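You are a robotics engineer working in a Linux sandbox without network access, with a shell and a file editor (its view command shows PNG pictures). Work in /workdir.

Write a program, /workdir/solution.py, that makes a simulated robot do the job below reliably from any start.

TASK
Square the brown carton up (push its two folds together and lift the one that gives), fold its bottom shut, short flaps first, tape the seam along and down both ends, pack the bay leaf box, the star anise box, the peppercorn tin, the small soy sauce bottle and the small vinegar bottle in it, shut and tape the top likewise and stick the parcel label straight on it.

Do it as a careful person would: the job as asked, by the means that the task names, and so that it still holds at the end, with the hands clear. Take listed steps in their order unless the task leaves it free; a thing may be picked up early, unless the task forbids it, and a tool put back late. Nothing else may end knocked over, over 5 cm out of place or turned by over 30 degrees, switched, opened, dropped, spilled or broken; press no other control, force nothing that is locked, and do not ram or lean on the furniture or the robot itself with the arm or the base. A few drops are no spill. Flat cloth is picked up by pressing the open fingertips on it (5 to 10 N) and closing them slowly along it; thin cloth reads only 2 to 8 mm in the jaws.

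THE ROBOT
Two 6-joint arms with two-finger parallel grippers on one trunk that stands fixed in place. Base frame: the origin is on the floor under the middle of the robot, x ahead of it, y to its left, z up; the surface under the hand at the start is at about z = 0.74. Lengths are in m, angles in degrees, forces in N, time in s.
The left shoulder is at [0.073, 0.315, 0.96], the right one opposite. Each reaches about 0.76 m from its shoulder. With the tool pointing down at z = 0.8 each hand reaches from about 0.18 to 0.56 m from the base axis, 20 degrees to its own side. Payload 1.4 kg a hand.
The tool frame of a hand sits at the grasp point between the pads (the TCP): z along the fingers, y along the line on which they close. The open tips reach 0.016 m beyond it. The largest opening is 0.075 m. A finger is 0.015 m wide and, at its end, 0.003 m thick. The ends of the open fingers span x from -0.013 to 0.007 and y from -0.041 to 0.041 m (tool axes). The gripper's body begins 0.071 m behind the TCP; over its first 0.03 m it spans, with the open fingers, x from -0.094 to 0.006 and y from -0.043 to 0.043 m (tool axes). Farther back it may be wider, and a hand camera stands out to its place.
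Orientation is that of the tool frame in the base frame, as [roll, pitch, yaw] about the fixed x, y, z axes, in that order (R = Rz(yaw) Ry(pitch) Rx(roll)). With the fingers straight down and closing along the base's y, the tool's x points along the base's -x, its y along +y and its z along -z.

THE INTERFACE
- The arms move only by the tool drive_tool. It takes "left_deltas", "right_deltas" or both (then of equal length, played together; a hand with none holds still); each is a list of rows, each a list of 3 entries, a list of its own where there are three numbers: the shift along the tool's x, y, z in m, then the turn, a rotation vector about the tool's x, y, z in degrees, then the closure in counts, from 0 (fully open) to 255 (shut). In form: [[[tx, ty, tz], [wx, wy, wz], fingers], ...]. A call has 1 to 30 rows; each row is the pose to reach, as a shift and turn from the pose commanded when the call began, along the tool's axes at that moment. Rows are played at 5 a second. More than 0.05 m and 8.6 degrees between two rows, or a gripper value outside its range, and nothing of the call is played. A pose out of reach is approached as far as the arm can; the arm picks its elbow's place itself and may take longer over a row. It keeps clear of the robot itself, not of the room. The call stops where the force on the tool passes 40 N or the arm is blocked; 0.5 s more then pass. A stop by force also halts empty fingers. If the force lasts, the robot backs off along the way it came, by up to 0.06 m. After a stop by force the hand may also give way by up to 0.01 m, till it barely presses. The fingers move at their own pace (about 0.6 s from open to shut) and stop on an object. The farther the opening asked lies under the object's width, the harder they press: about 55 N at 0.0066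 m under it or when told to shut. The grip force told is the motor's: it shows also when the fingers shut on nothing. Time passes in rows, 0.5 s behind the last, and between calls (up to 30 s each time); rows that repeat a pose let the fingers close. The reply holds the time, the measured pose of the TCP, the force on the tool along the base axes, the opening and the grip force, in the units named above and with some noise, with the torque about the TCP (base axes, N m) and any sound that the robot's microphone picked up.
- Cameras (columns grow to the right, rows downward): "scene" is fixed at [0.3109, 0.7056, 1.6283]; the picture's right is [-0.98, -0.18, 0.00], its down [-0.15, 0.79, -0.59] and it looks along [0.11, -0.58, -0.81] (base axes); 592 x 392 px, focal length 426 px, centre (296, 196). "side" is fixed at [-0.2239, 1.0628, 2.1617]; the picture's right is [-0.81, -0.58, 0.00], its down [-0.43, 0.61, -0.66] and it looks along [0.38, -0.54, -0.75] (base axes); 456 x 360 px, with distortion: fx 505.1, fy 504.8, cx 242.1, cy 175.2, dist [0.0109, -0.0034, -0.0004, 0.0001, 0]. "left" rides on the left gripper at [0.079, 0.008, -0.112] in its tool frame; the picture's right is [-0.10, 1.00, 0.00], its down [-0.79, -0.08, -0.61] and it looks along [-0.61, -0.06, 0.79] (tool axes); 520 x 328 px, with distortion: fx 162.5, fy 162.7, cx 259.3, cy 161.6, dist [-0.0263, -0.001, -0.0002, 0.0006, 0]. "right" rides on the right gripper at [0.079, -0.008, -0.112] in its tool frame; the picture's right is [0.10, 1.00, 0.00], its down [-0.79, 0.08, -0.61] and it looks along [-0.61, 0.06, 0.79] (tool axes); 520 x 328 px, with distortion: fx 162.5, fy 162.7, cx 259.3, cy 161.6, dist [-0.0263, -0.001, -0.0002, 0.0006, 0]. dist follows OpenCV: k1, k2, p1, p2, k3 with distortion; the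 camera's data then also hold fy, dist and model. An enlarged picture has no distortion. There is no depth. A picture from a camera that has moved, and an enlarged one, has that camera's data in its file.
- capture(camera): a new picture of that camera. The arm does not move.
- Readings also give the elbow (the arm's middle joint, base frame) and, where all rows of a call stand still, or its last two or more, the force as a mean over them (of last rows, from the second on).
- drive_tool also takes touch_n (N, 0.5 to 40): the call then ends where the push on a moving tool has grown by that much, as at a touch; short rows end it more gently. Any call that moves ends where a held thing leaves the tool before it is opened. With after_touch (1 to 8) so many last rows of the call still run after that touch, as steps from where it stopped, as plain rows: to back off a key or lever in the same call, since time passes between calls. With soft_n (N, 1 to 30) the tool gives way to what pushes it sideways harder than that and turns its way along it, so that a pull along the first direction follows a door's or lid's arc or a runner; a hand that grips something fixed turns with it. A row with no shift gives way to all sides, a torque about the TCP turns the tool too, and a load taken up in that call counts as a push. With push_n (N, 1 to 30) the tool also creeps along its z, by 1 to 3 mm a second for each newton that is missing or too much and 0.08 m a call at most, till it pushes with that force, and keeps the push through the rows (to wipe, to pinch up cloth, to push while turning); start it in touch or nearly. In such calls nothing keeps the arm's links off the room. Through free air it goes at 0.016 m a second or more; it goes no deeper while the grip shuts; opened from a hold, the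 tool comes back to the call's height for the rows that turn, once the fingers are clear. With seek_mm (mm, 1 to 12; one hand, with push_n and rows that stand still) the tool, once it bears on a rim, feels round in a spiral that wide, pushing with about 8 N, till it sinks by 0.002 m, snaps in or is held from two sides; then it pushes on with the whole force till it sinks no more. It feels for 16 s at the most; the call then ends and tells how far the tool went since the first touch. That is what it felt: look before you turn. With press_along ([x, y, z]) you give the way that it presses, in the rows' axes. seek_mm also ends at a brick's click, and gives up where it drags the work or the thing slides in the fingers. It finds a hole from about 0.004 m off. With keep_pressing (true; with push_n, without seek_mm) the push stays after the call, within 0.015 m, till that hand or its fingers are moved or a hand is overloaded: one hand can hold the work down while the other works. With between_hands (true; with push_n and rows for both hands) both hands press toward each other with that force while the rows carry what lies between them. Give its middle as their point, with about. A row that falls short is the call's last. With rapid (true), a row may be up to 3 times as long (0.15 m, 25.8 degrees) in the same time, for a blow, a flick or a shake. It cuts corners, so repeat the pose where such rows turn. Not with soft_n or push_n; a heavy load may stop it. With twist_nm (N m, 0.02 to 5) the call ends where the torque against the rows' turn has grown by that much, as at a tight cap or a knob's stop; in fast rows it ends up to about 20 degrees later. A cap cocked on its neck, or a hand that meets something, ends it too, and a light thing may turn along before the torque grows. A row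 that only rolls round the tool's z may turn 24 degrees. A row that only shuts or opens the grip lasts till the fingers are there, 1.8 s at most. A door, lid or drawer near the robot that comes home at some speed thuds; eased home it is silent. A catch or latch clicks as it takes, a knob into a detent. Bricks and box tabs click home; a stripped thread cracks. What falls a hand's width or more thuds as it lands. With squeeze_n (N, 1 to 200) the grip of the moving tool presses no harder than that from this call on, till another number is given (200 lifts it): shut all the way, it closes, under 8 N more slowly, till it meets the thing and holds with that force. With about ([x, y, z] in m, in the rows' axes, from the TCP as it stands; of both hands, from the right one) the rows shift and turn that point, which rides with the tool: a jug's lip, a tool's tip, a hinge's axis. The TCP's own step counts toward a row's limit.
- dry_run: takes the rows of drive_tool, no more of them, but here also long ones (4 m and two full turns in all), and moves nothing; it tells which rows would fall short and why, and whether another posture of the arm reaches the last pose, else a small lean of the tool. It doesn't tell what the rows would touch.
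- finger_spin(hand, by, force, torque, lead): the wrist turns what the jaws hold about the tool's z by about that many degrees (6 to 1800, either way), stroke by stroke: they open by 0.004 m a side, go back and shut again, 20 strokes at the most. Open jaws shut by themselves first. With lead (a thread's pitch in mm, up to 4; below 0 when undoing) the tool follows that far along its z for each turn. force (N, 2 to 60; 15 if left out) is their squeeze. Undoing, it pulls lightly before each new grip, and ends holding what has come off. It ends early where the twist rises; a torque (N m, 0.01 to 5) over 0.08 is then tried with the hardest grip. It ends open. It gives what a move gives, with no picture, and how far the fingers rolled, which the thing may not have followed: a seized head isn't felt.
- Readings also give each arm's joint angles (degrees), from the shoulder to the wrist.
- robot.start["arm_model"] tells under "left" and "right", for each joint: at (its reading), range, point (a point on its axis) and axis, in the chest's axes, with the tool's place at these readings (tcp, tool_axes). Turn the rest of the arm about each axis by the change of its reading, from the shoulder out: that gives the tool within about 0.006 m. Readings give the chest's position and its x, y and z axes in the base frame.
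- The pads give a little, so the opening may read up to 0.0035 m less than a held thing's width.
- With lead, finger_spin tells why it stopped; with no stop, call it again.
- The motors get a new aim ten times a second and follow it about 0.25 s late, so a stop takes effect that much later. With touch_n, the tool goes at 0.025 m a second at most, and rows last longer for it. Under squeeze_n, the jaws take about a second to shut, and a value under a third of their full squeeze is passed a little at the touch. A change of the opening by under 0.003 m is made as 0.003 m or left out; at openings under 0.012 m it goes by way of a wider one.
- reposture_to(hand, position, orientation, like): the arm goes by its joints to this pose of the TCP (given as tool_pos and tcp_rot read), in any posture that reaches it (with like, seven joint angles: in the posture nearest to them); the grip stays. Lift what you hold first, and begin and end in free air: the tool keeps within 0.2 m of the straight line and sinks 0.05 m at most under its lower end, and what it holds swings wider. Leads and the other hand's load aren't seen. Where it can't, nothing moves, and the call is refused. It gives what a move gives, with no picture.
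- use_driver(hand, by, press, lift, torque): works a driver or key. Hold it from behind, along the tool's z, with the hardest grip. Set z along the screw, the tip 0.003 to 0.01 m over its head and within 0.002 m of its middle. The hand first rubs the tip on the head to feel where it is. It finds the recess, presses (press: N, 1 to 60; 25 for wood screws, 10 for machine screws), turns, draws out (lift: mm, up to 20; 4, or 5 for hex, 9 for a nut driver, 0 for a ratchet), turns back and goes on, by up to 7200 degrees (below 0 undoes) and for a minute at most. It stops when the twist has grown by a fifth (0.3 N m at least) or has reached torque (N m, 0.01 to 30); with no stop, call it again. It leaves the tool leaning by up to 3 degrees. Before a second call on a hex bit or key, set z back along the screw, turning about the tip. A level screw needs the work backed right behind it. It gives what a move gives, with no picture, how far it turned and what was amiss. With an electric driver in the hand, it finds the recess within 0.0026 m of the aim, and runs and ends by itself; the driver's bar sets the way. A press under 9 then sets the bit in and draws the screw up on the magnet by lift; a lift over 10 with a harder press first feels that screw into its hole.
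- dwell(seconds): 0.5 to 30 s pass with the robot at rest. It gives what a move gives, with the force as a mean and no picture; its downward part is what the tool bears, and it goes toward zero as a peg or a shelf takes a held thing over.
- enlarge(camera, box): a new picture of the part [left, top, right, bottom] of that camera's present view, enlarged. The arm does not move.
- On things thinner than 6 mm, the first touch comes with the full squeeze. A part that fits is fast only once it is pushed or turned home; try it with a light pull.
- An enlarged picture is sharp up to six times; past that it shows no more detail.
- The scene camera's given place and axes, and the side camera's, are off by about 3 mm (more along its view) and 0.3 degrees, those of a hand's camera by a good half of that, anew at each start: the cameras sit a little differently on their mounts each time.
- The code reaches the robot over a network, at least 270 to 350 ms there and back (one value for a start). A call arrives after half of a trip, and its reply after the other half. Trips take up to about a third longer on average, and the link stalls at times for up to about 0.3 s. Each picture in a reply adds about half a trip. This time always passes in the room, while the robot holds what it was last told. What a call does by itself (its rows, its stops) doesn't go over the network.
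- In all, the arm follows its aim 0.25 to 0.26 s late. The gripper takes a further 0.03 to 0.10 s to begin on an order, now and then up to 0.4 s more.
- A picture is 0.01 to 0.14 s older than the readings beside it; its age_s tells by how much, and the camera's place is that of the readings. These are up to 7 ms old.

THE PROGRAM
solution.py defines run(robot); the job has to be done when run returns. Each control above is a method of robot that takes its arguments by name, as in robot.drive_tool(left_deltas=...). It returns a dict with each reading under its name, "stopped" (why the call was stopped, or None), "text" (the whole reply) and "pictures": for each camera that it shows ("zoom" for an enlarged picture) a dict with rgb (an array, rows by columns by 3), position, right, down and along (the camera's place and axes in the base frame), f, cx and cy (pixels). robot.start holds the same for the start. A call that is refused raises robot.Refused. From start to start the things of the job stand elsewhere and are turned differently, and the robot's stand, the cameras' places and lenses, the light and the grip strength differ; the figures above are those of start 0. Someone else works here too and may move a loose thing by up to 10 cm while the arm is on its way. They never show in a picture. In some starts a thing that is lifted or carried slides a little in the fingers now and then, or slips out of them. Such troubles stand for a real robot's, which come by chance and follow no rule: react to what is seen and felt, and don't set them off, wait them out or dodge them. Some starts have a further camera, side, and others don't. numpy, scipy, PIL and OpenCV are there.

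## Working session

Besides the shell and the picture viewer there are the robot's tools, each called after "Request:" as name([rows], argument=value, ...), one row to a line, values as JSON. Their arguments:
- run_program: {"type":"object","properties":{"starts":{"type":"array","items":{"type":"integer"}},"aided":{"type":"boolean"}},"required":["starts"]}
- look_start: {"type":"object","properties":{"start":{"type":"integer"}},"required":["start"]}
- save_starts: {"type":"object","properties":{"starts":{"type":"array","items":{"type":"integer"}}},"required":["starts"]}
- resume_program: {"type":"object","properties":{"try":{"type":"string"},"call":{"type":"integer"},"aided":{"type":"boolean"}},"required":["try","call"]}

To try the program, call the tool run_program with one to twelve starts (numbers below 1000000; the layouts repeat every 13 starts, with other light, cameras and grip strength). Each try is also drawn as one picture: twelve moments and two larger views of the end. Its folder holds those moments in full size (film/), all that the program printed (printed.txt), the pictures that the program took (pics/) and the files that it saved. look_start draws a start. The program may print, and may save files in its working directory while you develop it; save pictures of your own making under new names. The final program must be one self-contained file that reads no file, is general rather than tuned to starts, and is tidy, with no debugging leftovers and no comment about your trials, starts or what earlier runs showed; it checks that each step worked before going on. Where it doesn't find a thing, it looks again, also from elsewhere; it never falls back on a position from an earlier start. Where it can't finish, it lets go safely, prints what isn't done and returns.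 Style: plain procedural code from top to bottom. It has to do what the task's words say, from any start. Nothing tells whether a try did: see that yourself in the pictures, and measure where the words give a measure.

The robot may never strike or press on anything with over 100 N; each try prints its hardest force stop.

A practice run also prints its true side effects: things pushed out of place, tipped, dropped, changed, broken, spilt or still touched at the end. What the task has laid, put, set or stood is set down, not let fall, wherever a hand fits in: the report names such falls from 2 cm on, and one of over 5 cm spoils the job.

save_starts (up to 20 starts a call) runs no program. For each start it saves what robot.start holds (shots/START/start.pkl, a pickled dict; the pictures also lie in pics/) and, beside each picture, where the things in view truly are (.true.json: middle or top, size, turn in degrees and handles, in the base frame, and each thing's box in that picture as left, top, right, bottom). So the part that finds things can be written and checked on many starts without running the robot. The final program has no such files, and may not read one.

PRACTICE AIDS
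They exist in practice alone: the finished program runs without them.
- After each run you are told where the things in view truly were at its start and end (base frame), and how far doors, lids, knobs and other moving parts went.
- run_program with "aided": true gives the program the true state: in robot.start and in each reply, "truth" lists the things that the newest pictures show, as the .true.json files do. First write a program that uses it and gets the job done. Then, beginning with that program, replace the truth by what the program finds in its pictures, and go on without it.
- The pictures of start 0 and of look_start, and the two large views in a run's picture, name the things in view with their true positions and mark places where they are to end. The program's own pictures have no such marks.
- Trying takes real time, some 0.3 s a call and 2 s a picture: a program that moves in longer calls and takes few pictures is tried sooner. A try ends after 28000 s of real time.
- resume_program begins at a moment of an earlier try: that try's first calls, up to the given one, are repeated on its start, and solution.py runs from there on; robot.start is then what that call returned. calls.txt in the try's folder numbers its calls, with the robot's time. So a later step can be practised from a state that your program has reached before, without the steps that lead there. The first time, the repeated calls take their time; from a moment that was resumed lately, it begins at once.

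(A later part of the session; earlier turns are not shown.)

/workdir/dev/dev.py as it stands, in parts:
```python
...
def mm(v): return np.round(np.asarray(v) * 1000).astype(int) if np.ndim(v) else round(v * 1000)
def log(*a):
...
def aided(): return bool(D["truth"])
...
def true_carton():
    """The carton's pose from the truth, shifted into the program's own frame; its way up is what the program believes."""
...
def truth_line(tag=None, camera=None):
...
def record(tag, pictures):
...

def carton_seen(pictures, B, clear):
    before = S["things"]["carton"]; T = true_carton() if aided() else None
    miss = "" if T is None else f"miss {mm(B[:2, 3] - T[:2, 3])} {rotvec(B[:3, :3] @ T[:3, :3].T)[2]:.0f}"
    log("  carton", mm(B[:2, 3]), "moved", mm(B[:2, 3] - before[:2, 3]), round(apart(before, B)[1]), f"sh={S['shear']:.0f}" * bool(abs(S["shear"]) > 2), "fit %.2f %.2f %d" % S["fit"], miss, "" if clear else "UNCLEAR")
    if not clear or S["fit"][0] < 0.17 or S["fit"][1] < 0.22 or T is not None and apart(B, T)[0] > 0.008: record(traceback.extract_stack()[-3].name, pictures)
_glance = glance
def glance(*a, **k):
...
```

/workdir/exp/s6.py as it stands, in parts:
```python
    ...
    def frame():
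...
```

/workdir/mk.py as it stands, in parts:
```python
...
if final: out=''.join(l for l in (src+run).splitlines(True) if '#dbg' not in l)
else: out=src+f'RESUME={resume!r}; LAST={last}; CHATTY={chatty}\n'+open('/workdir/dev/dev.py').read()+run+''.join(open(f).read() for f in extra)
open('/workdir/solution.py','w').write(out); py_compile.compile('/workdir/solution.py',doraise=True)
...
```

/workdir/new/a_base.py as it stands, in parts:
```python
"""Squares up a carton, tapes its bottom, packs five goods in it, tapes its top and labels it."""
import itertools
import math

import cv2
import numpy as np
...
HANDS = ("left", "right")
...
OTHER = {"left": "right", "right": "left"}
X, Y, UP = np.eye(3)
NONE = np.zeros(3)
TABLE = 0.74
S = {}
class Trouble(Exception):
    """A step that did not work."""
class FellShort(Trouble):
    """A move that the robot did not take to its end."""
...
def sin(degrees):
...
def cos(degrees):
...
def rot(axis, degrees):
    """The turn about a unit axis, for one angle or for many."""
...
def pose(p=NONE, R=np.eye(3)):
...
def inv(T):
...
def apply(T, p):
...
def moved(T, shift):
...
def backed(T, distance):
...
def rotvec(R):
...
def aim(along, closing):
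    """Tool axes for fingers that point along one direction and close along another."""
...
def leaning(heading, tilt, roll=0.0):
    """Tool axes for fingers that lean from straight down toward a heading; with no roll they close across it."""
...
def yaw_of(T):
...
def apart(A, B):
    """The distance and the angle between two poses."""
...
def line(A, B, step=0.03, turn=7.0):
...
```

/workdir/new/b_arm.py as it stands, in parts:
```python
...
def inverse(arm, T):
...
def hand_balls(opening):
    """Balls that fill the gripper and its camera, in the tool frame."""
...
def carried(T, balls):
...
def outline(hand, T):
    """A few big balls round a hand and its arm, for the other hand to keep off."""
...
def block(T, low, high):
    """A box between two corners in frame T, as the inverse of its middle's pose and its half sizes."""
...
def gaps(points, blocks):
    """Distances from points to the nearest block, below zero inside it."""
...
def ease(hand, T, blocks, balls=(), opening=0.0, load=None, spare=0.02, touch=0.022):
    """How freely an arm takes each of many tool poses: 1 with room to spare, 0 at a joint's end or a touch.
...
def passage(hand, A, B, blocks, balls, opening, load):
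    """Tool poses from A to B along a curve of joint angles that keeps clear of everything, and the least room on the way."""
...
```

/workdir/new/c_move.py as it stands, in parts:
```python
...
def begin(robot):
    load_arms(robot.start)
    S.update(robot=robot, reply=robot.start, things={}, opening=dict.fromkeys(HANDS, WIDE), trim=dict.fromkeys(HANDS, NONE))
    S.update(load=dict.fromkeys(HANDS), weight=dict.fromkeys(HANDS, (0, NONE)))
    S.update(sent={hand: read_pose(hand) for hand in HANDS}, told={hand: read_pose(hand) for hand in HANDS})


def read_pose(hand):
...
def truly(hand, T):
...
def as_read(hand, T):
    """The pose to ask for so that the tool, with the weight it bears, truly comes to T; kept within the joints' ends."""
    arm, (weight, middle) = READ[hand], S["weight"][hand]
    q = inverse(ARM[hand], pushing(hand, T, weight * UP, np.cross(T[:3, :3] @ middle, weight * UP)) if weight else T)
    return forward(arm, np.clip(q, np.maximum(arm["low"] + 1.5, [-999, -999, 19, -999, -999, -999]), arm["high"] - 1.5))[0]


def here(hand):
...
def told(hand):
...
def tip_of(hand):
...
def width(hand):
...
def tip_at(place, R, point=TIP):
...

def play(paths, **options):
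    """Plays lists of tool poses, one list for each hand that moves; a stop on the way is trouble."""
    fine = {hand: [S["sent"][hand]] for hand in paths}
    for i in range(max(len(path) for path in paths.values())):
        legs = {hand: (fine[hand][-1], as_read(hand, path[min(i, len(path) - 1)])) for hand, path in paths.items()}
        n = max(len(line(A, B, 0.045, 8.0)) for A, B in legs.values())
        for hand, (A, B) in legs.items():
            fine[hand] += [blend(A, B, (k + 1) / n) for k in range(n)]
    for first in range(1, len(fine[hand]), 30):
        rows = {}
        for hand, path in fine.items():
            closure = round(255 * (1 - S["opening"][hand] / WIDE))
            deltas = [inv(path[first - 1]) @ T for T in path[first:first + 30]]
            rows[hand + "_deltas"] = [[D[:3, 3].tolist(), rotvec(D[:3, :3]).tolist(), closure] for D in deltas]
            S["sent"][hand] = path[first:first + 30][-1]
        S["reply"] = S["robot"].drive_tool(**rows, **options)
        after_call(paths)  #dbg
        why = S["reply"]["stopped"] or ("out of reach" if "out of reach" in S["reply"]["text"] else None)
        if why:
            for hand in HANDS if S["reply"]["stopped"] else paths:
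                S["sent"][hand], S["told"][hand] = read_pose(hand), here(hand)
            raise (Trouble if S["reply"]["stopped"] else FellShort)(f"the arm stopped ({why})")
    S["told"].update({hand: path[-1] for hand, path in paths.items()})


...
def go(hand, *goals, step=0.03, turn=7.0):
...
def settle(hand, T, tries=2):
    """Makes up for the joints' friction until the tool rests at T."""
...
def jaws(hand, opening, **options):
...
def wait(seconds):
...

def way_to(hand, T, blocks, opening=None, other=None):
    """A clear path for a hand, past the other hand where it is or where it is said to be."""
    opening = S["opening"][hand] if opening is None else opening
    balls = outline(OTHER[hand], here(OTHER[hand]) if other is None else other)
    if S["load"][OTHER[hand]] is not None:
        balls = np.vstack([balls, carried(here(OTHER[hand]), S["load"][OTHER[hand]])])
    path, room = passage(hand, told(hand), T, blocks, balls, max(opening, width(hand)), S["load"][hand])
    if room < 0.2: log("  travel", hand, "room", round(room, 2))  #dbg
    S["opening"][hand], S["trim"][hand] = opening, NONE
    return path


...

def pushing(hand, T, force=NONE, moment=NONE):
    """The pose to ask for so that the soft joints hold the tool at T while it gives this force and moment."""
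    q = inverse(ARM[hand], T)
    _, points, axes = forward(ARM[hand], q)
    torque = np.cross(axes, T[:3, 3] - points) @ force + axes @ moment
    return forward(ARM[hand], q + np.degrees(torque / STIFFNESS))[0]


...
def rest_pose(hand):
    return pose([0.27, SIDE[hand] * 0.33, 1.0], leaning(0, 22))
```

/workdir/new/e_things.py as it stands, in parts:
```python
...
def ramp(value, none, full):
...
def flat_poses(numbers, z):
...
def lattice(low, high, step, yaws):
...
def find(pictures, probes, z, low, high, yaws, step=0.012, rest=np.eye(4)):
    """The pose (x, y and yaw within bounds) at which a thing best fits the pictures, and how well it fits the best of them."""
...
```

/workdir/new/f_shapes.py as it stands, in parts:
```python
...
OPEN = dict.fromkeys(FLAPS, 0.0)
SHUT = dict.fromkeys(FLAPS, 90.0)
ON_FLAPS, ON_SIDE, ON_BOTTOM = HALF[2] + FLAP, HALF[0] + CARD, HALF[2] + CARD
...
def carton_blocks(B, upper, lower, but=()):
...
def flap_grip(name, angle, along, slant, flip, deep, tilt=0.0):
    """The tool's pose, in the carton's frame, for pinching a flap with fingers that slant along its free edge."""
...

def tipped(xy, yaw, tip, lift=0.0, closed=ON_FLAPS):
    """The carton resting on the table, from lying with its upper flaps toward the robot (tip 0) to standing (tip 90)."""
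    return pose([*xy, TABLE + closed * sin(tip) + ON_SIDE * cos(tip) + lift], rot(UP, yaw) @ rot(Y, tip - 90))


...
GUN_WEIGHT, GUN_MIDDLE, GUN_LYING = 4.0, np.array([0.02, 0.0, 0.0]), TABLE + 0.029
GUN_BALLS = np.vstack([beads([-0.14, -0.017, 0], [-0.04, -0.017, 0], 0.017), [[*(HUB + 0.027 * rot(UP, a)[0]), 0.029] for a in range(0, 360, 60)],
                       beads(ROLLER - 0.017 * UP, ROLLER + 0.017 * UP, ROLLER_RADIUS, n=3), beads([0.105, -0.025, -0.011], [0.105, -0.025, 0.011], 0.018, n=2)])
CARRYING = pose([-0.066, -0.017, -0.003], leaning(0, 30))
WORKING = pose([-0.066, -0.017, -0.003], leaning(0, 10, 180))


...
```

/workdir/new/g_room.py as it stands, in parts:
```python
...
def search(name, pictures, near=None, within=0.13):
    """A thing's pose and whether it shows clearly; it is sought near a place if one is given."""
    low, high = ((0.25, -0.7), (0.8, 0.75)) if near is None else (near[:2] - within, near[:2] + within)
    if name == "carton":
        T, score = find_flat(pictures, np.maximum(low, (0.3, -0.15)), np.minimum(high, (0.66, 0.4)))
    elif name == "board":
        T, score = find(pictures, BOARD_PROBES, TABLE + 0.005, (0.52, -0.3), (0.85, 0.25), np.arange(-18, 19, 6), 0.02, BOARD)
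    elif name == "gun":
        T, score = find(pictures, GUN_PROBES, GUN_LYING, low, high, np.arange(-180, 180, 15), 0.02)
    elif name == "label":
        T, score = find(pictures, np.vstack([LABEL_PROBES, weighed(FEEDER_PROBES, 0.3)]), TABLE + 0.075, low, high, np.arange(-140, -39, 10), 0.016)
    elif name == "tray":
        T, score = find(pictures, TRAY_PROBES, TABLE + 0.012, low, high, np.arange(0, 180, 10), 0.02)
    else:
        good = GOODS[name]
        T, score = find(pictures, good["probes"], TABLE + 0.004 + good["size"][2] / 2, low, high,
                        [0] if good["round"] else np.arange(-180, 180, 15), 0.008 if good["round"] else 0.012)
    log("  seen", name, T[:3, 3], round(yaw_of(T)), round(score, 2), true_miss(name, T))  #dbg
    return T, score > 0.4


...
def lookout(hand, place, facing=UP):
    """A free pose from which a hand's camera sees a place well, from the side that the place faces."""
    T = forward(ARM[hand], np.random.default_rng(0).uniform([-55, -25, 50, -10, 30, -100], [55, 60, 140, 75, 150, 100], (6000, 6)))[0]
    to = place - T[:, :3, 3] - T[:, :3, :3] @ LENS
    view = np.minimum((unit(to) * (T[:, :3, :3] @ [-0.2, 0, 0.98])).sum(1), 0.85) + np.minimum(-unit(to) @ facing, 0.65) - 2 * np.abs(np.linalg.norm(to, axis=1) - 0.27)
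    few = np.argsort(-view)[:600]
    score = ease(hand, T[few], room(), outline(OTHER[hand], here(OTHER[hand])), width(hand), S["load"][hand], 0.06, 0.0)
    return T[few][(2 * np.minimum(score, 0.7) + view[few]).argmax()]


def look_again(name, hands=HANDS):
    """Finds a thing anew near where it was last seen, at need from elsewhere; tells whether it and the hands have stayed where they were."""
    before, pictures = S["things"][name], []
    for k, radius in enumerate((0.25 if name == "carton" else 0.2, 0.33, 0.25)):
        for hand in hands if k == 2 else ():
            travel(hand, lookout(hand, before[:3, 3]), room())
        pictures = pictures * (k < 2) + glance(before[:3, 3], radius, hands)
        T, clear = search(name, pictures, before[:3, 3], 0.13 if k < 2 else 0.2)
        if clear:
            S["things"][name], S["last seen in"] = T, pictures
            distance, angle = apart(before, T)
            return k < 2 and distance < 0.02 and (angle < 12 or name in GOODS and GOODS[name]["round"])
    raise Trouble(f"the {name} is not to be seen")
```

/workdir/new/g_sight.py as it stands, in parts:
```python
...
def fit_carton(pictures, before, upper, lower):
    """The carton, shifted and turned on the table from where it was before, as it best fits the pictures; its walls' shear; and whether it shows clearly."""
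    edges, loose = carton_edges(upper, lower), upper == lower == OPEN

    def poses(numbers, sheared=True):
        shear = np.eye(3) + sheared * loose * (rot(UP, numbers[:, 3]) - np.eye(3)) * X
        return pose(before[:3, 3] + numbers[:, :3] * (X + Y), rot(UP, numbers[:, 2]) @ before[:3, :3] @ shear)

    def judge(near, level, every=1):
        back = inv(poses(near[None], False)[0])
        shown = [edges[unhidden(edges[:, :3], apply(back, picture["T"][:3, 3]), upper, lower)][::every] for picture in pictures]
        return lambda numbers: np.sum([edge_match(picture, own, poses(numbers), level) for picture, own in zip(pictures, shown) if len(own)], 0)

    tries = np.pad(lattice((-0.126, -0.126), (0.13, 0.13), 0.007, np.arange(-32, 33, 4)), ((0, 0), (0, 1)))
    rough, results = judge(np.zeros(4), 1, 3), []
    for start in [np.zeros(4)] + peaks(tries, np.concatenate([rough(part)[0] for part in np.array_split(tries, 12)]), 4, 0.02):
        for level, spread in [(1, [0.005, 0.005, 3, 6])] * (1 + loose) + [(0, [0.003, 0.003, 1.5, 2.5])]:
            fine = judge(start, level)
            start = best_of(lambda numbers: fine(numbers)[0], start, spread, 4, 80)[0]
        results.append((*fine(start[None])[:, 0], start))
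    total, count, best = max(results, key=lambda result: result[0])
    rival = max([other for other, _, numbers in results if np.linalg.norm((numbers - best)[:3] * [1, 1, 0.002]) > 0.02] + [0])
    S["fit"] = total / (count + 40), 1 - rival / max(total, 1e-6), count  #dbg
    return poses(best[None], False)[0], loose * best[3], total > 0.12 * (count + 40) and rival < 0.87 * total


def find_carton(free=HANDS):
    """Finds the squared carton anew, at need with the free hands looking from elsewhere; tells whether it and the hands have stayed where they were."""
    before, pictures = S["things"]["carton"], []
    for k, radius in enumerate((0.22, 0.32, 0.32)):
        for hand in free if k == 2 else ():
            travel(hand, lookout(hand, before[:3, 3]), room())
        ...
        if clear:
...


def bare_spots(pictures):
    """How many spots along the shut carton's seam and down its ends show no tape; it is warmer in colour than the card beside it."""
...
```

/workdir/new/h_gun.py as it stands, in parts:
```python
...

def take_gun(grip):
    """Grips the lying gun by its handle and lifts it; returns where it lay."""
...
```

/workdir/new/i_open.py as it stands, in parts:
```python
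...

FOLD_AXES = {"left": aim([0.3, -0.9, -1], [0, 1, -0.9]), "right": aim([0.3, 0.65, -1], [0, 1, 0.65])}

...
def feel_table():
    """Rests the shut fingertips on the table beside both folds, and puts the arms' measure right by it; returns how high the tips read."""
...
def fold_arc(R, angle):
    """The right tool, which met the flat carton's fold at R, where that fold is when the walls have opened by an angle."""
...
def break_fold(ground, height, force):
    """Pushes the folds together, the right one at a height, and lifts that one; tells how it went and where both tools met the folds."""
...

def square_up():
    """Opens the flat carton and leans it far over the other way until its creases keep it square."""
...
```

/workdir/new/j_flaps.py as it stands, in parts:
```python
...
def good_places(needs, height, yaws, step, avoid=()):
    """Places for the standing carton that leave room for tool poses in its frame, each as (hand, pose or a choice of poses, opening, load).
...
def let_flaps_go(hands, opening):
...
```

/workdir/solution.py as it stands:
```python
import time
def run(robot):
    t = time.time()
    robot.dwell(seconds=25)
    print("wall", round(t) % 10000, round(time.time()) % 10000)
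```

Request:
run_program(starts=[1], aided=true)

```text
start 1: the program ran to its end; ended at 26 s after 1 calls; force stops 0; side effects: none; picture: runs/096_start1/film.png
truly, at the start (base frame, m): brown carton middle [0.515, 0.101, 0.742], turned -90.0 degrees; bay leaf box middle [0.564, 0.352, 0.76], turned 41.0 degrees; brown carton inside top [0.47, 0.102, 0.818], turned -90.0 degrees; star anise box middle [0.479, 0.451, 0.764], turned 41.0 degrees; peppercorn tin middle [0.515, 0.535, 0.772], turned 41.0 degrees; small soy sauce bottle middle [0.653, 0.377, 0.784], turned 41.0 degrees; small vinegar bottle middle [0.585, 0.456, 0.784], turned 41.0 degrees; parcel label middle [0.494, -0.41, 0.815], turned -90.0 degrees; brown carton back bottom flap middle [0.425, -0.048, 0.751], turned to 0.0 degrees (shut 90.0, open 0.0); brown carton front bottom flap middle [0.426, 0.102, 0.742], turned to 0.0 degrees (shut 90.0, open 0.0); brown carton left bottom flap middle [0.43, 0.137, 0.748], turned to 0.0 degrees (shut 90.0, open 0.0); brown carton back wall middle [0.514, -0.048, 0.751], turned to 178.0 degrees (shut 90.0, open 0.0); brown carton left wall middle [0.515, 0.137, 0.748], turned to 2.0 degrees (shut 90.0, open 0.0); red tape gun middle [0.462, -0.25, 0.769], turned 9.0 degrees; brown carton back top flap middle [0.603, -0.049, 0.751], turned to 0.0 degrees (shut 90.0, open 0.0); brown carton front top flap middle [0.604, 0.101, 0.742], turned to 0.0 degrees (shut 90.0, open 0.0)
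truly, at the end (base frame, m): brown carton middle [0.515, 0.101, 0.742], turned -90.0 degrees; bay leaf box middle [0.564, 0.352, 0.76], turned 41.0 degrees; brown carton inside top [0.47, 0.102, 0.818], turned -90.0 degrees; star anise box middle [0.479, 0.451, 0.764], turned 41.0 degrees; peppercorn tin middle [0.515, 0.535, 0.772], turned 41.0 degrees; small soy sauce bottle middle [0.653, 0.377, 0.784], turned 41.0 degrees; small vinegar bottle middle [0.585, 0.456, 0.784], turned 41.0 degrees; parcel label middle [0.494, -0.41, 0.815], turned -90.0 degrees; brown carton back bottom flap middle [0.425, -0.048, 0.751], turned to 0.0 degrees (shut 90.0, open 0.0); brown carton front bottom flap middle [0.426, 0.102, 0.742], turned to 0.0 degrees (shut 90.0, open 0.0); brown carton left bottom flap middle [0.43, 0.137, 0.748], turned to 0.0 degrees (shut 90.0, open 0.0); brown carton back wall middle [0.514, -0.048, 0.751], turned to 178.0 degrees (shut 90.0, open 0.0); brown carton left wall middle [0.515, 0.137, 0.748], turned to 2.0 degrees (shut 90.0, open 0.0); red tape gun middle [0.462, -0.25, 0.769], turned 9.0 degrees; brown carton back top flap middle [0.603, -0.049, 0.751], turned to 0.0 degrees (shut 90.0, open 0.0); brown carton front top flap middle [0.604, 0.101, 0.742], turned to 0.0 degrees (shut 90.0, open 0.0)
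truly, parts that move: brown carton back bottom flap turns from 90 (shut) to 0 (open) degrees: 0 at the start, 0 to 0 on the way, 0 at the end; brown carton front bottom flap turns from 90 (shut) to 0 (open) degrees: 0 at the start, 0 to 0 on the way, 0 at the end; brown carton left bottom flap turns from 90 (shut) to 0 (open) degrees: 0 at the start, 0 to 0 on the way, 0 at the end; brown carton back wall turns from 90 (shut) to 0 (open) degrees: 178 at the start, 178 to 178 on the way, 178 at the end; brown carton left wall turns from 90 (shut) to 0 (open) degrees: 2 at the start, 2 to 2 on the way, 2 at the end; brown carton back top flap turns from 90 (shut) to 0 (open) degrees: 0 at the start, 0 to 0 on the way, 0 at the end; brown carton front top flap turns from 90 (shut) to 0 (open) degrees: 0 at the start, 0 to 0 on the way, 0 at the end
wall 4120 4143
```

```bash
cd /workdir; ls -d runs/09[23]*; cat x/probe.py; grep -n "left the tool" -B3 -A6 runs/09[23]*/log.txt | cut -c1-260 | head -40
```

```text
runs/092_start2
runs/092_start4
runs/092_start5
runs/093_start110
runs/093_start2
runs/093_start215
runs/093_start320
runs/093_start425
runs/093_start530
LAYS = pickle.load(open("/workdir/tmp/L.pkl", "rb")); EDG = pickle.load(open("/workdir/tmp/edges.pkl", "rb")); BRD = pickle.load(open("/workdir/tmp/boards.pkl", "rb"))
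def tpose(name):
    t = D["truth"].get(TRUE_NAMES.get(name, name))
    return None if t is None else placed(*t["centre"][:2], t["centre"][2], t["yaw"])
def look_again(name, hands=HANDS):
    peek("scene")
    if TRUE_NAMES.get(name, name) not in D["fresh"]: peek(hands[0])
    before = S["things"][name]; T = S["things"][name] = tpose(name)
    d = apart(before, T)
    if d[0] > 0.015: log("  MOVED", name, mm(T[:3, 3] - before[:3, 3]), round(d[1]), "t", S["reply"]["time_s"])
    return d[0] < 0.02
def in_hand(hand, name):
    peek(hand); t = D["fresh"].get(TRUE_NAMES.get(name, name))
    return t and (mm(apply(inv(here(hand)), t["centre"])), t.get("tilt"))
def trial(name, hand, take, lay):
    try:
        got = take(); a = in_hand(hand, name); T = told(hand)
        travel(hand, pose([0.36, SIDE[hand] * 0.12, 0.97], leaning(-20 * SIDE[hand], 35)), room()); wait(2); b = in_hand(hand, name)
        lay(got); log(name, a, b)
    except Trouble as e:
        log("TROUBLE", name, e, "| t", S["reply"]["time_s"], "width", width(hand), "tool", mm(here(hand)[:3, 3]))
        wait(1); peek("scene"); peek(hand); t = D["truth"].get(TRUE_NAMES.get(name, name)); log("   now", width(hand), {k: t[k] for k in t if k in ("centre", "yaw", "tilt")})
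        shot(name, "scene", np.array(t["centre"]))
        S["load"][hand], S["weight"][hand] = None, (0, NONE); S["things"][name] = tpose(name); jaws(hand, WIDE); go(hand, moved(told(hand), 0.05 * UP))
def probe():
    open_cameras(); th = S["things"]
    c = D["truth"]["parcel label"]["centre"]; n = int(np.argmin([np.linalg.norm(np.subtract(LAYS[k]["parcel label"]["centre"], c)) for k in range(13)])); log("layout", n)
    for hand in ("right", "left"): travel(hand, rest_pose(hand), [block(pose(), [0.2, -1, 0.6], [1.2, 1, 0.85])])
    peek("scene"); peek("right"); peek("left")
    for k in LAYS[n]: D["truth"].setdefault(k, LAYS[n][k])
    S.update(edges=EDG[n], upper=None, lower=None); th["board"] = BRD[n]
    for name in ["gun", "label", *GOODS]:
        if tpose(name) is not None: th[name] = tpose(name)
    th["feeder"] = th["label"]; t = LAYS[n]["brown carton"]; th["carton"] = placed(*t["centre"][:2], TABLE, t["yaw"] + 90)
    if "gun" in th: trial("gun", "right", lambda: take_gun(CARRYING), lambda G: lay_gun(G, CARRYING))
    travel("right", rest_pose("right"), room())
    for name in GOODS:
        if name not in th: continue
        def take():
            grip = take_good(name, *any_grips(name)); return grip, S.pop("T0")
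        def lay(got):
            way = [moved(got[1], h * UP) for h in (0.09, 0.04, 0.012, 0.003, 0)]; travel("left", way[0], room()); put_good(name, got[1] @ inv(got[0]), way)
        trial(name, "left", take, lay)
_jaws = jaws
def jaws(hand, opening, **o):
    if opening == 0: S["T0"] = here(hand)
    _jaws(hand, opening, **o)
STEPS[:] = [("probe", probe)]
def checkpoint(n): log("end", S["reply"]["time_s"])
runs/093_start2/log.txt-23-took 0.035 [-1 0 -2]
runs/093_start2/log.txt-24-take small vinegar bottle score 1.0 tool [0.372 0.335 -0.866]
runs/093_start2/log.txt-25-took 0.0338 [1 0 -1]
runs/093_start2/log.txt:26:said 225.9 stopped in row 3 (left hand): the held thing left the tool; the commanded pose is now the measured one
runs/093_start2/log.txt:27:TROUBLE small vinegar bottle the arm stopped (stopped in row 3 (left hand): the held thing left the tool; the commanded pose is now the measured one) | t 225.9 width 0.0253 tool [537 426 847]
runs/093_start2/log.txt-28-now 0.0253 {'centre': [0.546, 0.431, 0.793], 'yaw': 126.0, 'tilt': 1}
runs/093_start2/log.txt-29-end 232.4
```

```bash
cd /workdir; cat runs/093_start2/log.txt | cut -c1-200; grep -h "took\|bottle (" runs/09[23]*/log.txt | cut -c1-120 | head -70; tail -n 8 runs/093_start2/calls.txt | cut -c1-250
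```

```text
layout 2
gun grip [1 -1 1] [-0.1 0.2 0.2] 0.0218
gun (array([-55, 17, 32]), 1) (array([-56, 15, 33]), 4)
take bay leaf box score 0.34 tool [0.426 0.384 -0.819]
took 0.047 [-1 3 2]
down 90 [1 0 6] 0.047
put [0 1 -1] 0.047
bay leaf box (array([8, 3, 12]), 2) (array([4, 7, 9]), 2)
take star anise box score 0.94 tool [0.254 0.229 -0.94 ]
took 0.0442 [1 0 -3]
put [-3 0 -4] 0.0442
star anise box (array([-12, 2, 15]), 2) (array([-7, 7, 16]), 14)
take peppercorn tin score 1.0 tool [0.254 0.229 -0.94 ]
took 0.0488 [-1 0 0]
put [-2 0 -1] 0.0488
peppercorn tin (array([1, -1, 22]), 2) (array([5, 7, 23]), 14)
take small soy sauce bottle score 1.0 tool [0.811 -0.114 -0.574]
took 0.0257 [8 3 8]
down 90 [-6 -4 -5] 0.0254
put [3 2 7] 0.0254
small soy sauce bottle (array([37, -5, 24]), 8) (array([37, 6, 20]), 26)
take small vinegar bottle score 1.0 tool [0.372 0.335 -0.866]
took 0.035 [-1 0 -2]
take small vinegar bottle score 1.0 tool [0.372 0.335 -0.866]
took 0.0338 [1 0 -1]
said 225.9 stopped in row 3 (left hand): the held thing left the tool; the commanded pose is now the measured one
TROUBLE small vinegar bottle the arm stopped (stopped in row 3 (left hand): the held thing left the tool; the commanded pose is now the measured one) | t 225.9 width 0.0253 tool [537 426 847]
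now 0.0253 {'centre': [0.546, 0.431, 0.793], 'yaw': 126.0, 'tilt': 1}
end 232.4
took 0.047 [0 2 1]
took 0.0442 [-2 -1 -4]
took 0.049 [0 1 0]
took 0.0416 [-1 -2 -6]
took 0.0391 [3 0 1]
took 0.029 [5 0 5]
small soy sauce bottle (array([35, -5, 25]), 8) (array([37, 6, 22]), 27)
took 0.0359 [-2 1 -3]
took 0.0328 [0 1 0]
took 0.047 [-1 1 -3]
took 0.0442 [1 0 -1]
took 0.049 [0 1 -3]
took 0.0254 [5 0 3]
small soy sauce bottle (array([33, 0, 27]), 4) (array([31, 3, 27]), 22)
took 0.0253 [6 0 3]
small vinegar bottle (array([23, -4, 39]), 4) (array([23, 3, 37]), 8)
took 0.0473 [0 1 -2]
took 0.0445 [0 1 -1]
took 0.049 [-1 0 -3]
took 0.0284 [3 1 3]
small soy sauce bottle (array([18, 0, 42]), 4) (array([17, 7, 44]), 7)
took 0.0311 [-1 1 -1]
small vinegar bottle (array([19, -4, 42]), 4) (array([29, 8, 42]), 5)
took 0.047 [-1 3 2]
took 0.0442 [1 0 -3]
took 0.0488 [-1 0 0]
took 0.0257 [8 3 8]
small soy sauce bottle (array([37, -5, 24]), 8) (array([37, 6, 20]), 26)
took 0.035 [-1 0 -2]
took 0.0338 [1 0 -1]
took 0.0497 [2 0 -1]
took 0.0456 [0 0 -2]
took 0.0497 [0 0 -2]
took 0.0283 [-1 -1 0]
small soy sauce bottle (array([22, 4, 37]), 2) (array([22, 4, 34]), 6)
took 0.0264 [0 -5 2]
small vinegar bottle (array([25, 3, 32]), 3) (array([25, 3, 29]), 12)
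took 0.0476 [-3 0 -4]
took 0.0444 [-1 0 -3]
took 0.0487 [-1 0 -2]
took 0.0258 [2 -1 1]
small soy sauce bottle (array([27, 0, 29]), 3) (array([30, 4, 29]), 19)
took 0.0258 [2 1 1]
small vinegar bottle (array([27, -1, 29]), 3) (array([30, 4, 28]), 19)
took 0.0471 [1 1 -1]
took 0.0444 [1 -1 -2]
took 0.0486 [-1 0 -4]
took 0.0255 [7 2 7]
small soy sauce bottle (array([36, 0, 26]), 5) (array([32, 5, 25]), 23)
took 0.0249 [6 0 5]
small vinegar bottle (array([20, -2, 40]), 4) (array([20, 5, 40]), 3)
took 0.047 [1 0 -1]
took 0.0442 [-2 1 -4]
took 0.049 [-1 0 -2]
took 0.0248 [1 1 1]
small soy sauce bottle (array([16, 0, 39]), 3) (array([17, 6, 42]), 1)
took 0.0255 [3 0 2]
small vinegar bottle (array([12, -5, 41]), 3) (array([20, 6, 43]), 6)
132 223.6 s drive_tool
133 225.9 s drive_tool
134 227.8 s dwell
135 228.1 s capture
136 228.6 s capture
137 229.2 s enlarge
138 231.1 s drive_tool
139 232.4 s drive_tool
```

```bash
cd /workdir; grep -h "REACH" runs/0[7-9]*/log.txt | cut -c1-420 | head -8; grep -h "reach" runs/0[0-6]*/log.txt | cut -c1-330 | sort | uniq | shuf -n 6 --random-source=mk.py; grep -h "said.*stop" runs/0[5-9]*/log.txt | cut -c1-220 | sed 's/said [0-9.]* //' | sort | uniq -c | sort -rn | head -8
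```

```text
REACH ["right hand out of reach, approached as far as the arm can: row 3 (row 3: the arm would meet the robot's body; short by 0.015 m and 0.0 degrees)"] [(array([-9., -12., 158., 4., 86., -6.]), array([-8., 6., 157., -13., 88., -5.]))]
REACH ["right hand out of reach, approached as far as the arm can: row 1 (row 1: the arm would meet the robot's body; short by 0.022 m and 0.0 degrees)"] [(array([-8., -8., 153., 5., 88., -5.]), array([-8., 5., 157., -11., 87., -5.]))]
[pull] t=21.2 stop=None roller=[ 0.4336 -0.1114  0.7622] nose=[ 0.9118  0.3259 -0.2497] n=[ 0.3309 -0.9434 -0.0232] F=[1.2, 0.5, -2.6] w=0.0219 ["right hand out of reach, approached as far as the arm can: row 4 (row 4: the arm would meet the robot's body; short by 0.008 m and 0.0 degrees)"]
!! stopped None ["left hand out of reach, approached as far as the arm can: row 24 (row 24: the arm can't take that pose from this posture; short by 0.003 m and 2.0 degrees)"]
!! stopped None ['right hand out of reach, approached as far as the arm can: row 3 (row 3: joint 4 at its end (1 is at the shoulder); short by 0.008 m and 1.0 degrees)']
!! stopped None ['right hand out of reach, approached as far as the arm can: row 2 (row 2: the arm would meet the other arm; short by 0.005 m and 1.0 degrees)']
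!! stopped None ['left hand out of reach, approached as far as the arm can: row 25 (row 25: joint 4 at its end (1 is at the shoulder); short by 0.022 m and 3.0 degrees)']
[press] t=16.3 stop=None roller=[ 0.4567 -0.1052  0.7652] nose=[ 0.9186  0.3139 -0.24  ] n=[ 0.3189 -0.9476 -0.0186] F=[0.4, -1.0, 0.4] w=0.0219 ["right hand out of reach, approached as far as the arm can: row 7 (row 7: the arm would meet the robot's body; short by 0.012 m and 2.0 degrees)"]
      1 stops so far: 1 stopped in row 4 (left hand): the arm was blocked (hand on something outside); the commanded pose is now the measured one
      1 stopped in row 3 (left hand): the held thing left the tool; the commanded pose is now the measured one
```

```bash
cd /workdir; rm -rf old/new_0040; cp -r new old/new_0040; cat > tmp/ed.py <<'E'
def sub(f, a, b, n=1):
    f = '/workdir/' + (f if '/' in f else 'new/' + f); s = open(f).read()
    assert s.count(a) >= 1 and (n == 0 or s.count(a) == n), (f, s.count(a), a[:70])
    open(f, 'w').write(s.replace(a, b))
def between(f, a, b, new):
    f = '/workdir/' + (f if '/' in f else 'new/' + f); s = open(f).read()
    i = s.index(a); j = len(s) if b is None else s.index(b, i + 1)
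    open(f, 'w').write(s[:i] + new + s[j:])
E
cat > tmp/e1.py <<'E'
from ed import *
sub('a_base.py', 'import math\n', 'import math\nimport re\n')
# ---- moving
sub('c_move.py', '''    S.update(load=dict.fromkeys(HANDS), weight=dict.fromkeys(HANDS, (0, NONE)))
''', '''    S.update(held=dict.fromkeys(HANDS), load=dict.fromkeys(HANDS), adrift=set(), dropped=set(), other_ways=[])
''')
sub('c_move.py', '''    arm, (weight, middle) = READ[hand], S["weight"][hand]
    q = inverse(ARM[hand], pushing(hand, T, weight * UP, np.cross(T[:3, :3] @ middle, weight * UP)) if weight else T)
''', '''    arm, held = READ[hand], S["held"][hand]
    if held and held["name"] == "gun":
        T = pushing(hand, T, GUN_WEIGHT * UP, np.cross(T[:3, :3] @ apply(inv(held["grip"]), GUN_MIDDLE), GUN_WEIGHT * UP))
    q = inverse(ARM[hand], T)
''')
between('c_move.py', '''        why = S["reply"]["stopped"] or''', '''    S["told"].update({hand: path[-1]''', '''        short = {hand: float(by) for hand, by in re.findall(r"(left|right) hand out of reach.*short by ([\\d.]+) m", S["reply"]["text"])}
        S["adrift"].update(short)
        if S["reply"]["stopped"]:
            start_afresh(HANDS)
            raise Trouble(f"the arm {S['reply']['stopped']}")
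        if max(short.values(), default=0) > 0.02:
            start_afresh(short)
            S["told"].update({hand: truly(hand, S["sent"][hand]) for hand in paths})
            raise FellShort("a pose was out of reach")
''')
sub('c_move.py', '''def play(paths, **options):''', '''def hold(hand, name, grip, balls):
    """Notes that a hand has taken a thing from its place; the grip and the balls that fill the thing are in its own frame."""
    S["held"][hand], S["load"][hand] = dict(name=name, grip=grip, place=S["things"].pop(name), width=width(hand)), carried(inv(grip), balls)


def empty(hand):
    S["held"][hand] = S["load"][hand] = None


def start_afresh(hands):
    for hand in hands:
        S["sent"][hand], S["told"][hand] = read_pose(hand), here(hand)


def anchor(hand):
    """After a row that fell short it is not known what the robot holds as its command; a move to where the tool is settles that."""
    reply = S["reply"]
    S["adrift"].discard(hand)
    with contextlib.suppress(S["robot"].Refused):
        S["robot"].reposture_to(hand=hand, position=list(reply[hand + "_tool_pos"]), orientation=list(reply[hand + "_tcp_rot"]), like=list(reply[hand + "_joint angles"]))
        start_afresh([hand])


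def play(paths, **options):''')
sub('a_base.py', 'import itertools\n', 'import contextlib\nimport itertools\n')
between('c_move.py', 'def way_to(', 'def pushing(', '''def other_arm(hand):
    """Balls round the other arm and what it holds."""
    other = OTHER[hand]
    balls = outline(other, here(other))
    return balls if S["load"][other] is None else np.vstack([balls, carried(here(other), S["load"][other])])


def way_out(hand, T, blocks):
    """Of some straight ways that lead a hand from T out of the work, the one with the most room."""
    ways = [line(T, moved(backed(T, back), up * UP + aside), 0.012) for back, up in ((0.07, 0), (0.05, 0.05), (0, 0.09))
            for aside in (NONE, 0.03 * X, -0.03 * X, 0.03 * Y, -0.03 * Y)]
    scores = [ease(hand, np.array(way), blocks, other_arm(hand), width(hand), S["load"][hand], 0.04, 0.0) for way in ways]
    return ways[np.argmax([score.mean() + score.min() for score in scores])]


def way_to(hand, T, blocks, opening=None):
    """A clear path for a hand; where the work is too near for one curve, it begins or ends with a straight stretch."""
    opening = S["opening"][hand] if opening is None else opening
    if hand in S["adrift"]:
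        anchor(hand)
    ways = []
    for leave, arrive in ((0, 0), (1, 0), (0, 1), (1, 1)):
        head = [told(hand)] + (way_out(hand, told(hand), blocks)[1::2] if leave else [])
        tail = (way_out(hand, T, blocks)[1::2][::-1] if arrive else []) + [T]
        path, room = passage(hand, head[-1], tail[0], blocks, other_arm(hand), max(opening, width(hand)), S["load"][hand])
        for way in (head[1:], tail[:-1]):
            room = min([room, *ease(hand, np.array(way), blocks, other_arm(hand), width(hand), S["load"][hand], 0.04, 0.0)]) if way else room
        ways.append((room, head[1:] + path + tail[1:]))
        if room > 0.15:
            break
    room, path = max(ways, key=lambda way: way[0])
    if room < 0.2: log("  travel", hand, "room", round(room, 2), len(ways))  #dbg
    S["opening"][hand], S["trim"][hand] = opening, NONE
    return path


def travel(hand, T, blocks, opening=None):
    """Takes a hand to T along a clear path; where the robot cuts that short, it plans anew from there."""
    for tries_left in (2, 1, 0):
        try:
            return play({hand: way_to(hand, T, blocks, opening)})
        except FellShort:
            log("  fell short", hand, mm(apart(here(hand), T)[0]))  #dbg
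            if not tries_left:
                raise


''')
sub('c_move.py', '''leaning(0, 22))
''', '''leaning(0, 22))


def rest(*hands):
    for hand in hands:
        if apart(told(hand), rest_pose(hand))[0] > 0.01:
            travel(hand, rest_pose(hand), room())
''')
# ---- shapes
sub('f_shapes.py', '''CARRYING = pose([-0.066, -0.017, -0.003], leaning(0, 30))
WORKING = pose([-0.066, -0.017, -0.003], leaning(0, 10, 180))
''', '''HANDLE = np.array([-0.066, -0.017, -0.003])
CARRYING = np.array([pose(HANDLE, leaning(0, lean, roll)) for roll, leans in ((0, (30, 20, 10, 40, 0, -10)), (180, (10, 0, 20, -10, -20))) for lean in leans])
WORKING = pose(HANDLE, leaning(0, 10, 180))
''')
# ---- room
between('g_room.py', '''        good = GOODS[name]
        T, score = find(''', '''    log("  seen"''', '''        good, turns = GOODS[name], np.arange(-180, 180, 15)
        floor = TABLE + 0.004 * (np.abs(apply(inv(S["things"]["tray"]), near)[:2]) < (0.085, 0.145)).all()
        T, score = find(pictures, good["probes"], floor + good["size"][2] / 2, low, high, [0] if good["round"] else turns, 0.008 if good["round"] else 0.012)
        if good["round"] and name in S["dropped"]:
            toppled = find(pictures, good["probes"], floor + good["size"][0] / 2, low, high, turns, 0.012, pose(NONE, rot(X, 90)))
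            T, score = max((T, score), toppled, key=lambda found: found[1])
''')
sub('g_room.py', '''(angle < 12 or name in GOODS and GOODS[name]["round"])''', 'angle < 12')
sub('g_room.py', '''outline(OTHER[hand], here(OTHER[hand])), width(hand)''', 'other_arm(hand), width(hand)')
# ---- sight
sub('g_sight.py', "its walls' shear; and whether it shows clearly.", "its walls' shear; and how clearly it shows.")
sub('g_sight.py', '''total > 0.12 * (count + 40) and rival < 0.87 * total''', '''total / (count + 40) * (1 if rival < 0.87 * total else 0.5)''')
between('g_sight.py', 'def find_carton(', 'def bare_spots(', '''def expect(B, upper, lower):
    """Notes how the carton is about to lie, and that it may instead be found as it was."""
    S["other_ways"] = [(S["things"]["carton"], S["upper"], S["lower"])]
    S["things"]["carton"], S["upper"], S["lower"] = B, dict(upper), dict(lower)


def find_carton(free=HANDS):
    """Finds the squared carton anew, at need with the free hands looking from elsewhere; tells whether it and the hands have stayed where they were."""
    before, pictures = S["things"]["carton"], []
    ways = [(before, S["upper"], S["lower"])] + S["other_ways"]
    for k, radius in enumerate((0.22, 0.32, 0.32)):
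        for hand in free if k == 2 else ():
            travel(hand, lookout(hand, before[:3, 3]), room())
        pictures += glance(before[:3, 3], radius)
        fits = [(*fit_carton(pictures, *way), *way[1:]) for way in ways]
        B, shear, score, upper, lower = max(fits, key=lambda fit: fit[2] * (1.2 if fit is fits[0] else 1))
        carton_seen(pictures, B, fits)  #dbg
        if score > 0.13:
            S["things"]["carton"] = B
            S.update(shear=shear, upper=upper, lower=lower, other_ways=[])
            distance, angle = apart(before, B)
            return k < 2 and distance < 0.02 and angle < 10
    raise Trouble("the carton is not to be seen as it should stand")


def stands():
    return S["things"]["carton"][2, 2] > 0.9


''')
sub('g_sight.py', '''    S["fit"] = total / (count + 40), 1 - rival / max(total, 1e-6), count  #dbg
''', '''    D.setdefault("fits", []).append("%.2f/%.2f/%d" % (total / (count + 40), 1 - rival / max(total, 1e-6), count))  #dbg
''')
between('dev/dev.py', 'def carton_seen(', '_glance = glance', '''def carton_seen(pictures, B, fits):
    before = S["things"]["carton"]; T = true_carton() if aided() else None; best = max(fits, key=lambda f: f[2])
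    miss = "" if T is None else f"miss {mm(B[:2, 3] - T[:2, 3])} {rotvec(B[:3, :3] @ T[:3, :3].T)[2]:.0f}"
    log("  carton", mm(B[:2, 3]), "moved", mm(B[:2, 3] - before[:2, 3]), round(apart(before, B)[1]), f"sh={best[1]:.0f}" * bool(abs(best[1]) > 2), *D.pop("fits"), miss, "" if best[2] > 0.13 else "UNCLEAR", "" if best is fits[0] else "OTHER WAY")
    if best[2] < 0.17 or best is not fits[0] or T is not None and apart(B, T)[0] > 0.008: record(traceback.extract_stack()[-3].name, pictures)
''')
# ---- gun
between('h_gun.py', 'def take_gun(', None, '''def gun_room(G, grips):
    """The room that the right hand has for gripping the gun, at one or many places and with one or many grips."""
    blocks = room("gun")
    return np.minimum(*[ease("right", T, blocks, (), 0.06) for T in (G @ grips, backed(G @ grips, 0.085))])


def take_gun(choose):
    """Grips the lying gun by its handle, with the grip that choose() gives, and lifts it."""
    for _ in range(5):
        grip = choose()
        travel("right", backed(S["things"]["gun"] @ grip, 0.085), room(), 0.06)
        if not look_again("gun", ["right"]):
            continue
        T = S["things"]["gun"] @ grip
        go("right", backed(T, 0.04), step=0.02)
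        settle("right", backed(T, 0.04))
        go("right", told("right") @ pose([0, 0, 0.04]), step=0.015)
        jaws("right", 0.0, squeeze_n=200)
        log("  gun grip", mm(here("right")[:3, 3] - T[:3, 3]), rotvec(T[:3, :3].T @ here("right")[:3, :3]).round(1), width("right"))  #dbg
        if 0.018 < width("right") < 0.026:
            hold("right", "gun", grip, GUN_BALLS)
            return go("right", moved(T, 0.01 * UP), moved(T, 0.05 * UP), step=0.015)
        jaws("right", 0.06)
        go("right", backed(T, 0.085))
    raise Trouble("the tape gun could not be gripped")


def lay_gun(G):
    T = G @ S["held"]["right"]["grip"]
    travel("right", moved(T, 0.05 * UP), room())
    go("right", moved(T, 0.012 * UP), step=0.015)
    settle("right", moved(T, 0.012 * UP), 1)
    empty("right")
    S["things"]["gun"] = G
    go("right", moved(told("right"), -0.014 * UP), step=0.004)
    jaws("right", 0.06)
    go("right", backed(told("right"), 0.08), step=0.02)


def carrying_grip(G):
    """The grip for taking the gun from where it lies to G."""
    score = np.minimum(gun_room(S["things"]["gun"], CARRYING), gun_room(G, CARRYING))
    k = (np.minimum(score, 0.8) - 0.015 * np.arange(len(score))).argmax()
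    log("  carry grip", k, "score", score[k].round(2))  #dbg
    return CARRYING[k]


def parking_place():
    """A place out of the way where the gun can be carried to and then be gripped for work."""
    (near, right), C = S["edges"], S["things"]["carton"]
    G = flat_poses(lattice((near + 0.02, right + 0.05), (0.6, 0.0), 0.02, np.arange(-180, 180, 10)), GUN_LYING)
    balls = G[:, None, :3, 3] + GUN_BALLS[:, :3] @ G[:, :3, :3].transpose(0, 2, 1)
    hub = G[:, :3, 3] + G[:, :3, :3] @ HUB
    busy = [] if S["upper"] else [block(C, [-0.18, -0.4, 0], [0.14, 0.11, 0.1])]
    clear = (gaps(balls, room("gun")[1:] + busy) - GUN_BALLS[:, 3]).min(1)
    aside = np.linalg.norm(balls[..., :2] - [0.46, S.setdefault("middle", C[1, 3] - 0.08)], axis=2).min(1)
    inside = np.minimum(hub[:, 0] - near, hub[:, 1] - right - 0.02)
    score = np.minimum(np.minimum(clear / 0.035, (inside - 0.03) / 0.04), 1)
    for further in (lambda: gun_room(G, WORKING), lambda: np.max([np.minimum(gun_room(G, grip), first) for grip, first in zip(CARRYING, gun_room(S["things"]["gun"], CARRYING))], 0)):
        G, score, aside, inside = (v[score > min(0.3, score.max() - 0.1)] for v in (G, score, aside, inside))
        score = np.minimum(score, further() / 0.8)
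    k = (score + np.minimum(aside, 0.42) / 0.3 + inside).argmax()
    log("  parking", G[k, :2, 3], round(yaw_of(G[k])), "score", score[k].round(2), "aside", aside[k].round(2))  #dbg
    return G[k]


def park_gun():
    G = parking_place()
    take_gun(lambda: carrying_grip(G))
    S.setdefault("gun's home", S["held"]["right"]["place"])
    lay_gun(G)


def return_gun():
    home = S["gun's home"]
    take_gun(lambda: carrying_grip(home))
    lay_gun(home)
    look_again("gun", ["right"])
    distance, angle = apart(S["things"]["gun"], home)
    if distance > 0.03 or angle > 15:
        raise Trouble("the tape gun does not lie in its place")
    rest(*HANDS)


''')
# ---- opening
sub('i_open.py', '''aim([0.3, -0.9, -1], [0, 1, -0.9])''', '''aim([0.25, -0.25, -1], [0, 1, -0.25])''')
between('i_open.py', 'def square_up():', None, '''def lean_over(L, R):
    """Opens the walls on and leans them far over the other way, until their creases keep them square; the left hand leans out of their way.

    The carton slides to the right as far as that hand needs room; returns that distance."""
    C = S["things"]["carton"]
    ahead, across, angles = C[:3, 0], C[:3, 1], np.linspace(37, 122, 26)
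    way_back = 0.003 * np.arange(11)[:, None] * (across + 1.5 * UP)

    def left(angle, slide):
        return tip_at(apply(L, TIP) - slide * ramp(angle, 50, 88) * across, rot(ahead, -np.clip(angle - 68, 0, 40)) @ L[:3, :3])

    def right(angle, slide):
        return moved(fold_arc(R, angle), -slide * ramp(angle, 50, 88) * across)

    blocks = room("carton")[1:]
    slide = max(np.arange(0, 0.13, 0.01), key=lambda s: min(0.7, *ease("left", moved(left(122, s), way_back), blocks, spare=0.04, touch=0)) - s)
    play({"right": [pushing("right", right(a, slide), max(3, 8 - a / 20) * rot(ahead, -24) @ across) for a in angles],
          "left": [pushing("left", left(a, slide), -4 * across - 3 * UP) for a in angles]})
    log("  over", mm(slide), mm(tip_of("right") - apply(right(122, slide), TIP)), mm(tip_of("left") - apply(left(122, slide), TIP)), truth_line("over"))  #dbg
    S["things"]["carton"] = tipped((tip_of("left") + 0.02 * ahead - 0.113 * across)[:2], yaw_of(C), 0)
    S["upper"], S["lower"] = dict(OPEN), dict(OPEN)
    for _ in range(4):
        wait(30)
    play({"right": [right(a, slide) for a in range(115, 50, -6)], "left": list(moved(here("left"), way_back))})


def square_up():
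    if not S["upper"]:
        ground, height, force = feel_table(), 0.0095, 17
        for _ in range(8):
            outcome, L, R = break_fold(ground, height, force)
            if outcome == "open":
                break
            height, force = (height - 0.0015, force) if outcome == "over" else (height + 0.001, 23)
            look_again("carton")
        else:
            raise Trouble("the carton does not open")
        lean_over(L, R)
    find_carton()
    log("  square", truth_line("square"))  #dbg
    if abs(S["shear"]) > 22:
        raise Trouble("the carton does not stay square")


def long_flap_grips(names, slants, deep):
    """Ways to pinch the open carton's long flaps with the hand clear of the other flaps, as arguments for flap_grip."""
    own = hand_balls(0.045)
    options = itertools.product(names, [0], np.arange(-0.06, 0.07, 0.02), slants, (1, -1), [deep])
    return [option for option in options if (gaps(apply(flap_grip(*option), own[:, :3]), carton_blocks(pose(), OPEN, SHUT, option[:1])) - own[:, 3]).min() > 0.02]


def room_for(B, grips, blocks):
    """The room that each hand has for each of some grips on the carton at B."""
    return np.array([np.minimum(*[ease(hand, T, blocks, (), 0.045) for T in (B @ grips, backed(B @ grips, 0.06))]) for hand in HANDS])


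def landings(height, grips):
    """Places from which the standing carton can be slid on, and the room that the hands have there for some grips."""
    W, score, _ = good_places(SLIDING_NEEDS, height, np.arange(-15, 46, 15), 0.04)
    W = W[score > min(0.7, score.max() - 0.1)]
    return W, np.array([room_for(T, grips, room("carton")) for T in W])


def best_tipping(B, first, W, there, flaws, way_of):
    """The room, the hand, the grip's number and the landing for tipping the carton up from B; way_of gives the tool's poses for a landing and a grip."""
    score, blocks, choices = np.minimum(there, first), room("carton"), []
    flaws = flaws + 0.4 * np.linalg.norm(W[:, :2, 3] - B[:2, 3], axis=1)[:, None, None]
    for w, h, k in zip(*np.unravel_index(np.argsort(flaws - np.minimum(score, 0.8), None)[:60:3], score.shape)):
        least = min(score[w, h, k], ease(HANDS[h], way_of(W[w], k), blocks).min())
        choices.append((min(least, 0.8) - flaws[w, 0, k], least, HANDS[h], k, W[w]))
    return max(choices, key=lambda choice: choice[0])[1:]


def hooking(B, W, option, tilt, tips):
    """Poses of a tool that comes at the lying carton's highest flap with a tilt, lifts it until the two are in line, and tips the carton up to W."""
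    yaw, path = math.degrees(math.atan2(-B[1, 2], -B[0, 2])), []
    for tip in tips:
        pivot, share = B[:2, 3] - B[:2, 2] * (ON_FLAPS * (1 - cos(tip)) + ON_SIDE * sin(tip)), ramp(tip, tilt, 90)
        share = share * share * (3 - 2 * share)
        carton = tipped(pivot + share * (W[:2, 3] - pivot), yaw + share * (yaw_of(W) - yaw), tip, 0.012 * min(1, 5 * share))
        path.append(carton @ flap_grip(*option, max(tilt - tip, 0)))
    return np.array(path)


def stand_up():
    """Hooks the lying carton's highest flap and stands the carton on the flaps of its other end."""
    options = [(option, tilt) for option in long_flap_grips(["far"], range(-60, 61, 15), 0.014) for tilt in (20, 30, 40)]
    flaws = np.array([tilt / 150 + 2 * abs(option[2]) + abs(option[3]) / 400 for option, tilt in options])
    W, there = landings(ON_FLAPS, np.array([flap_grip(*option) for option, _ in options]))
    for _ in range(5):
        B = S["things"]["carton"]
        first = room_for(B, np.array([flap_grip(*option, tilt) for option, tilt in options]), room("far"))
        score, hand, k, landing = best_tipping(B, first, W, there, flaws, lambda T, k: hooking(B, T, *options[k], (30, 45, 60, 75, 90)))
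        option, tilt = options[k]
        log("  stand-up", hand, np.round(option[2:], 2), tilt, mm(landing[:2, 3]), round(yaw_of(landing)), round(score, 2))  #dbg
        rest(OTHER[hand])
        travel(hand, backed(B @ flap_grip(*option, tilt), 0.06), room(), 0.05)
        if find_carton():
            break
    B = S["things"]["carton"]
    settle(hand, backed(B @ flap_grip(*option, tilt), 0.06))
    go(hand, told(hand) @ pose([0, 0, 0.06]), step=0.012)
    log("  at flap", mm(tip_of(hand) - apply(B @ flap_grip(*option, tilt), TIP)), truth_line("at flap"))  #dbg
    for tip in range(10, tilt + 1, 10):
        S["opening"][hand] = 0.012 + 0.04 * sin(tilt - tip) / cos(tilt - tip)
        go(hand, *hooking(B, landing, option, tilt, (tip - 5, tip)), step=0.012)
    jaws(hand, 0.0, squeeze_n=20)
    log("  hooked", width(hand), truth_line("hooked"))  #dbg
    if not 0.0015 < width(hand) < 0.006:
        raise Trouble("the carton's flap was missed")
    expect(landing, OPEN, OPEN)
    play({hand: list(hooking(B, landing, option, tilt, np.linspace(tilt, 90, 22)[1:]))})
    go(hand, moved(told(hand), -0.014 * UP), step=0.004)
    let_flaps_go([hand], 0.03)
    log("  stood", truth_line("stood"))  #dbg


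def stand_on_flaps():
    if not stands():
        stand_up()
        find_carton()
    if not stands():
        raise Trouble("the carton has fallen back")


''')
sub('f_shapes.py', 'def tipped(xy, yaw, tip, lift=0.0, closed=ON_FLAPS):', 'def tipped(xy, yaw, tip, lift=0.0):')
sub('f_shapes.py', 'TABLE + closed * sin(tip)', 'TABLE + ON_FLAPS * sin(tip)')
E
cd tmp && python3 e1.py
```

```text
(no output)
```

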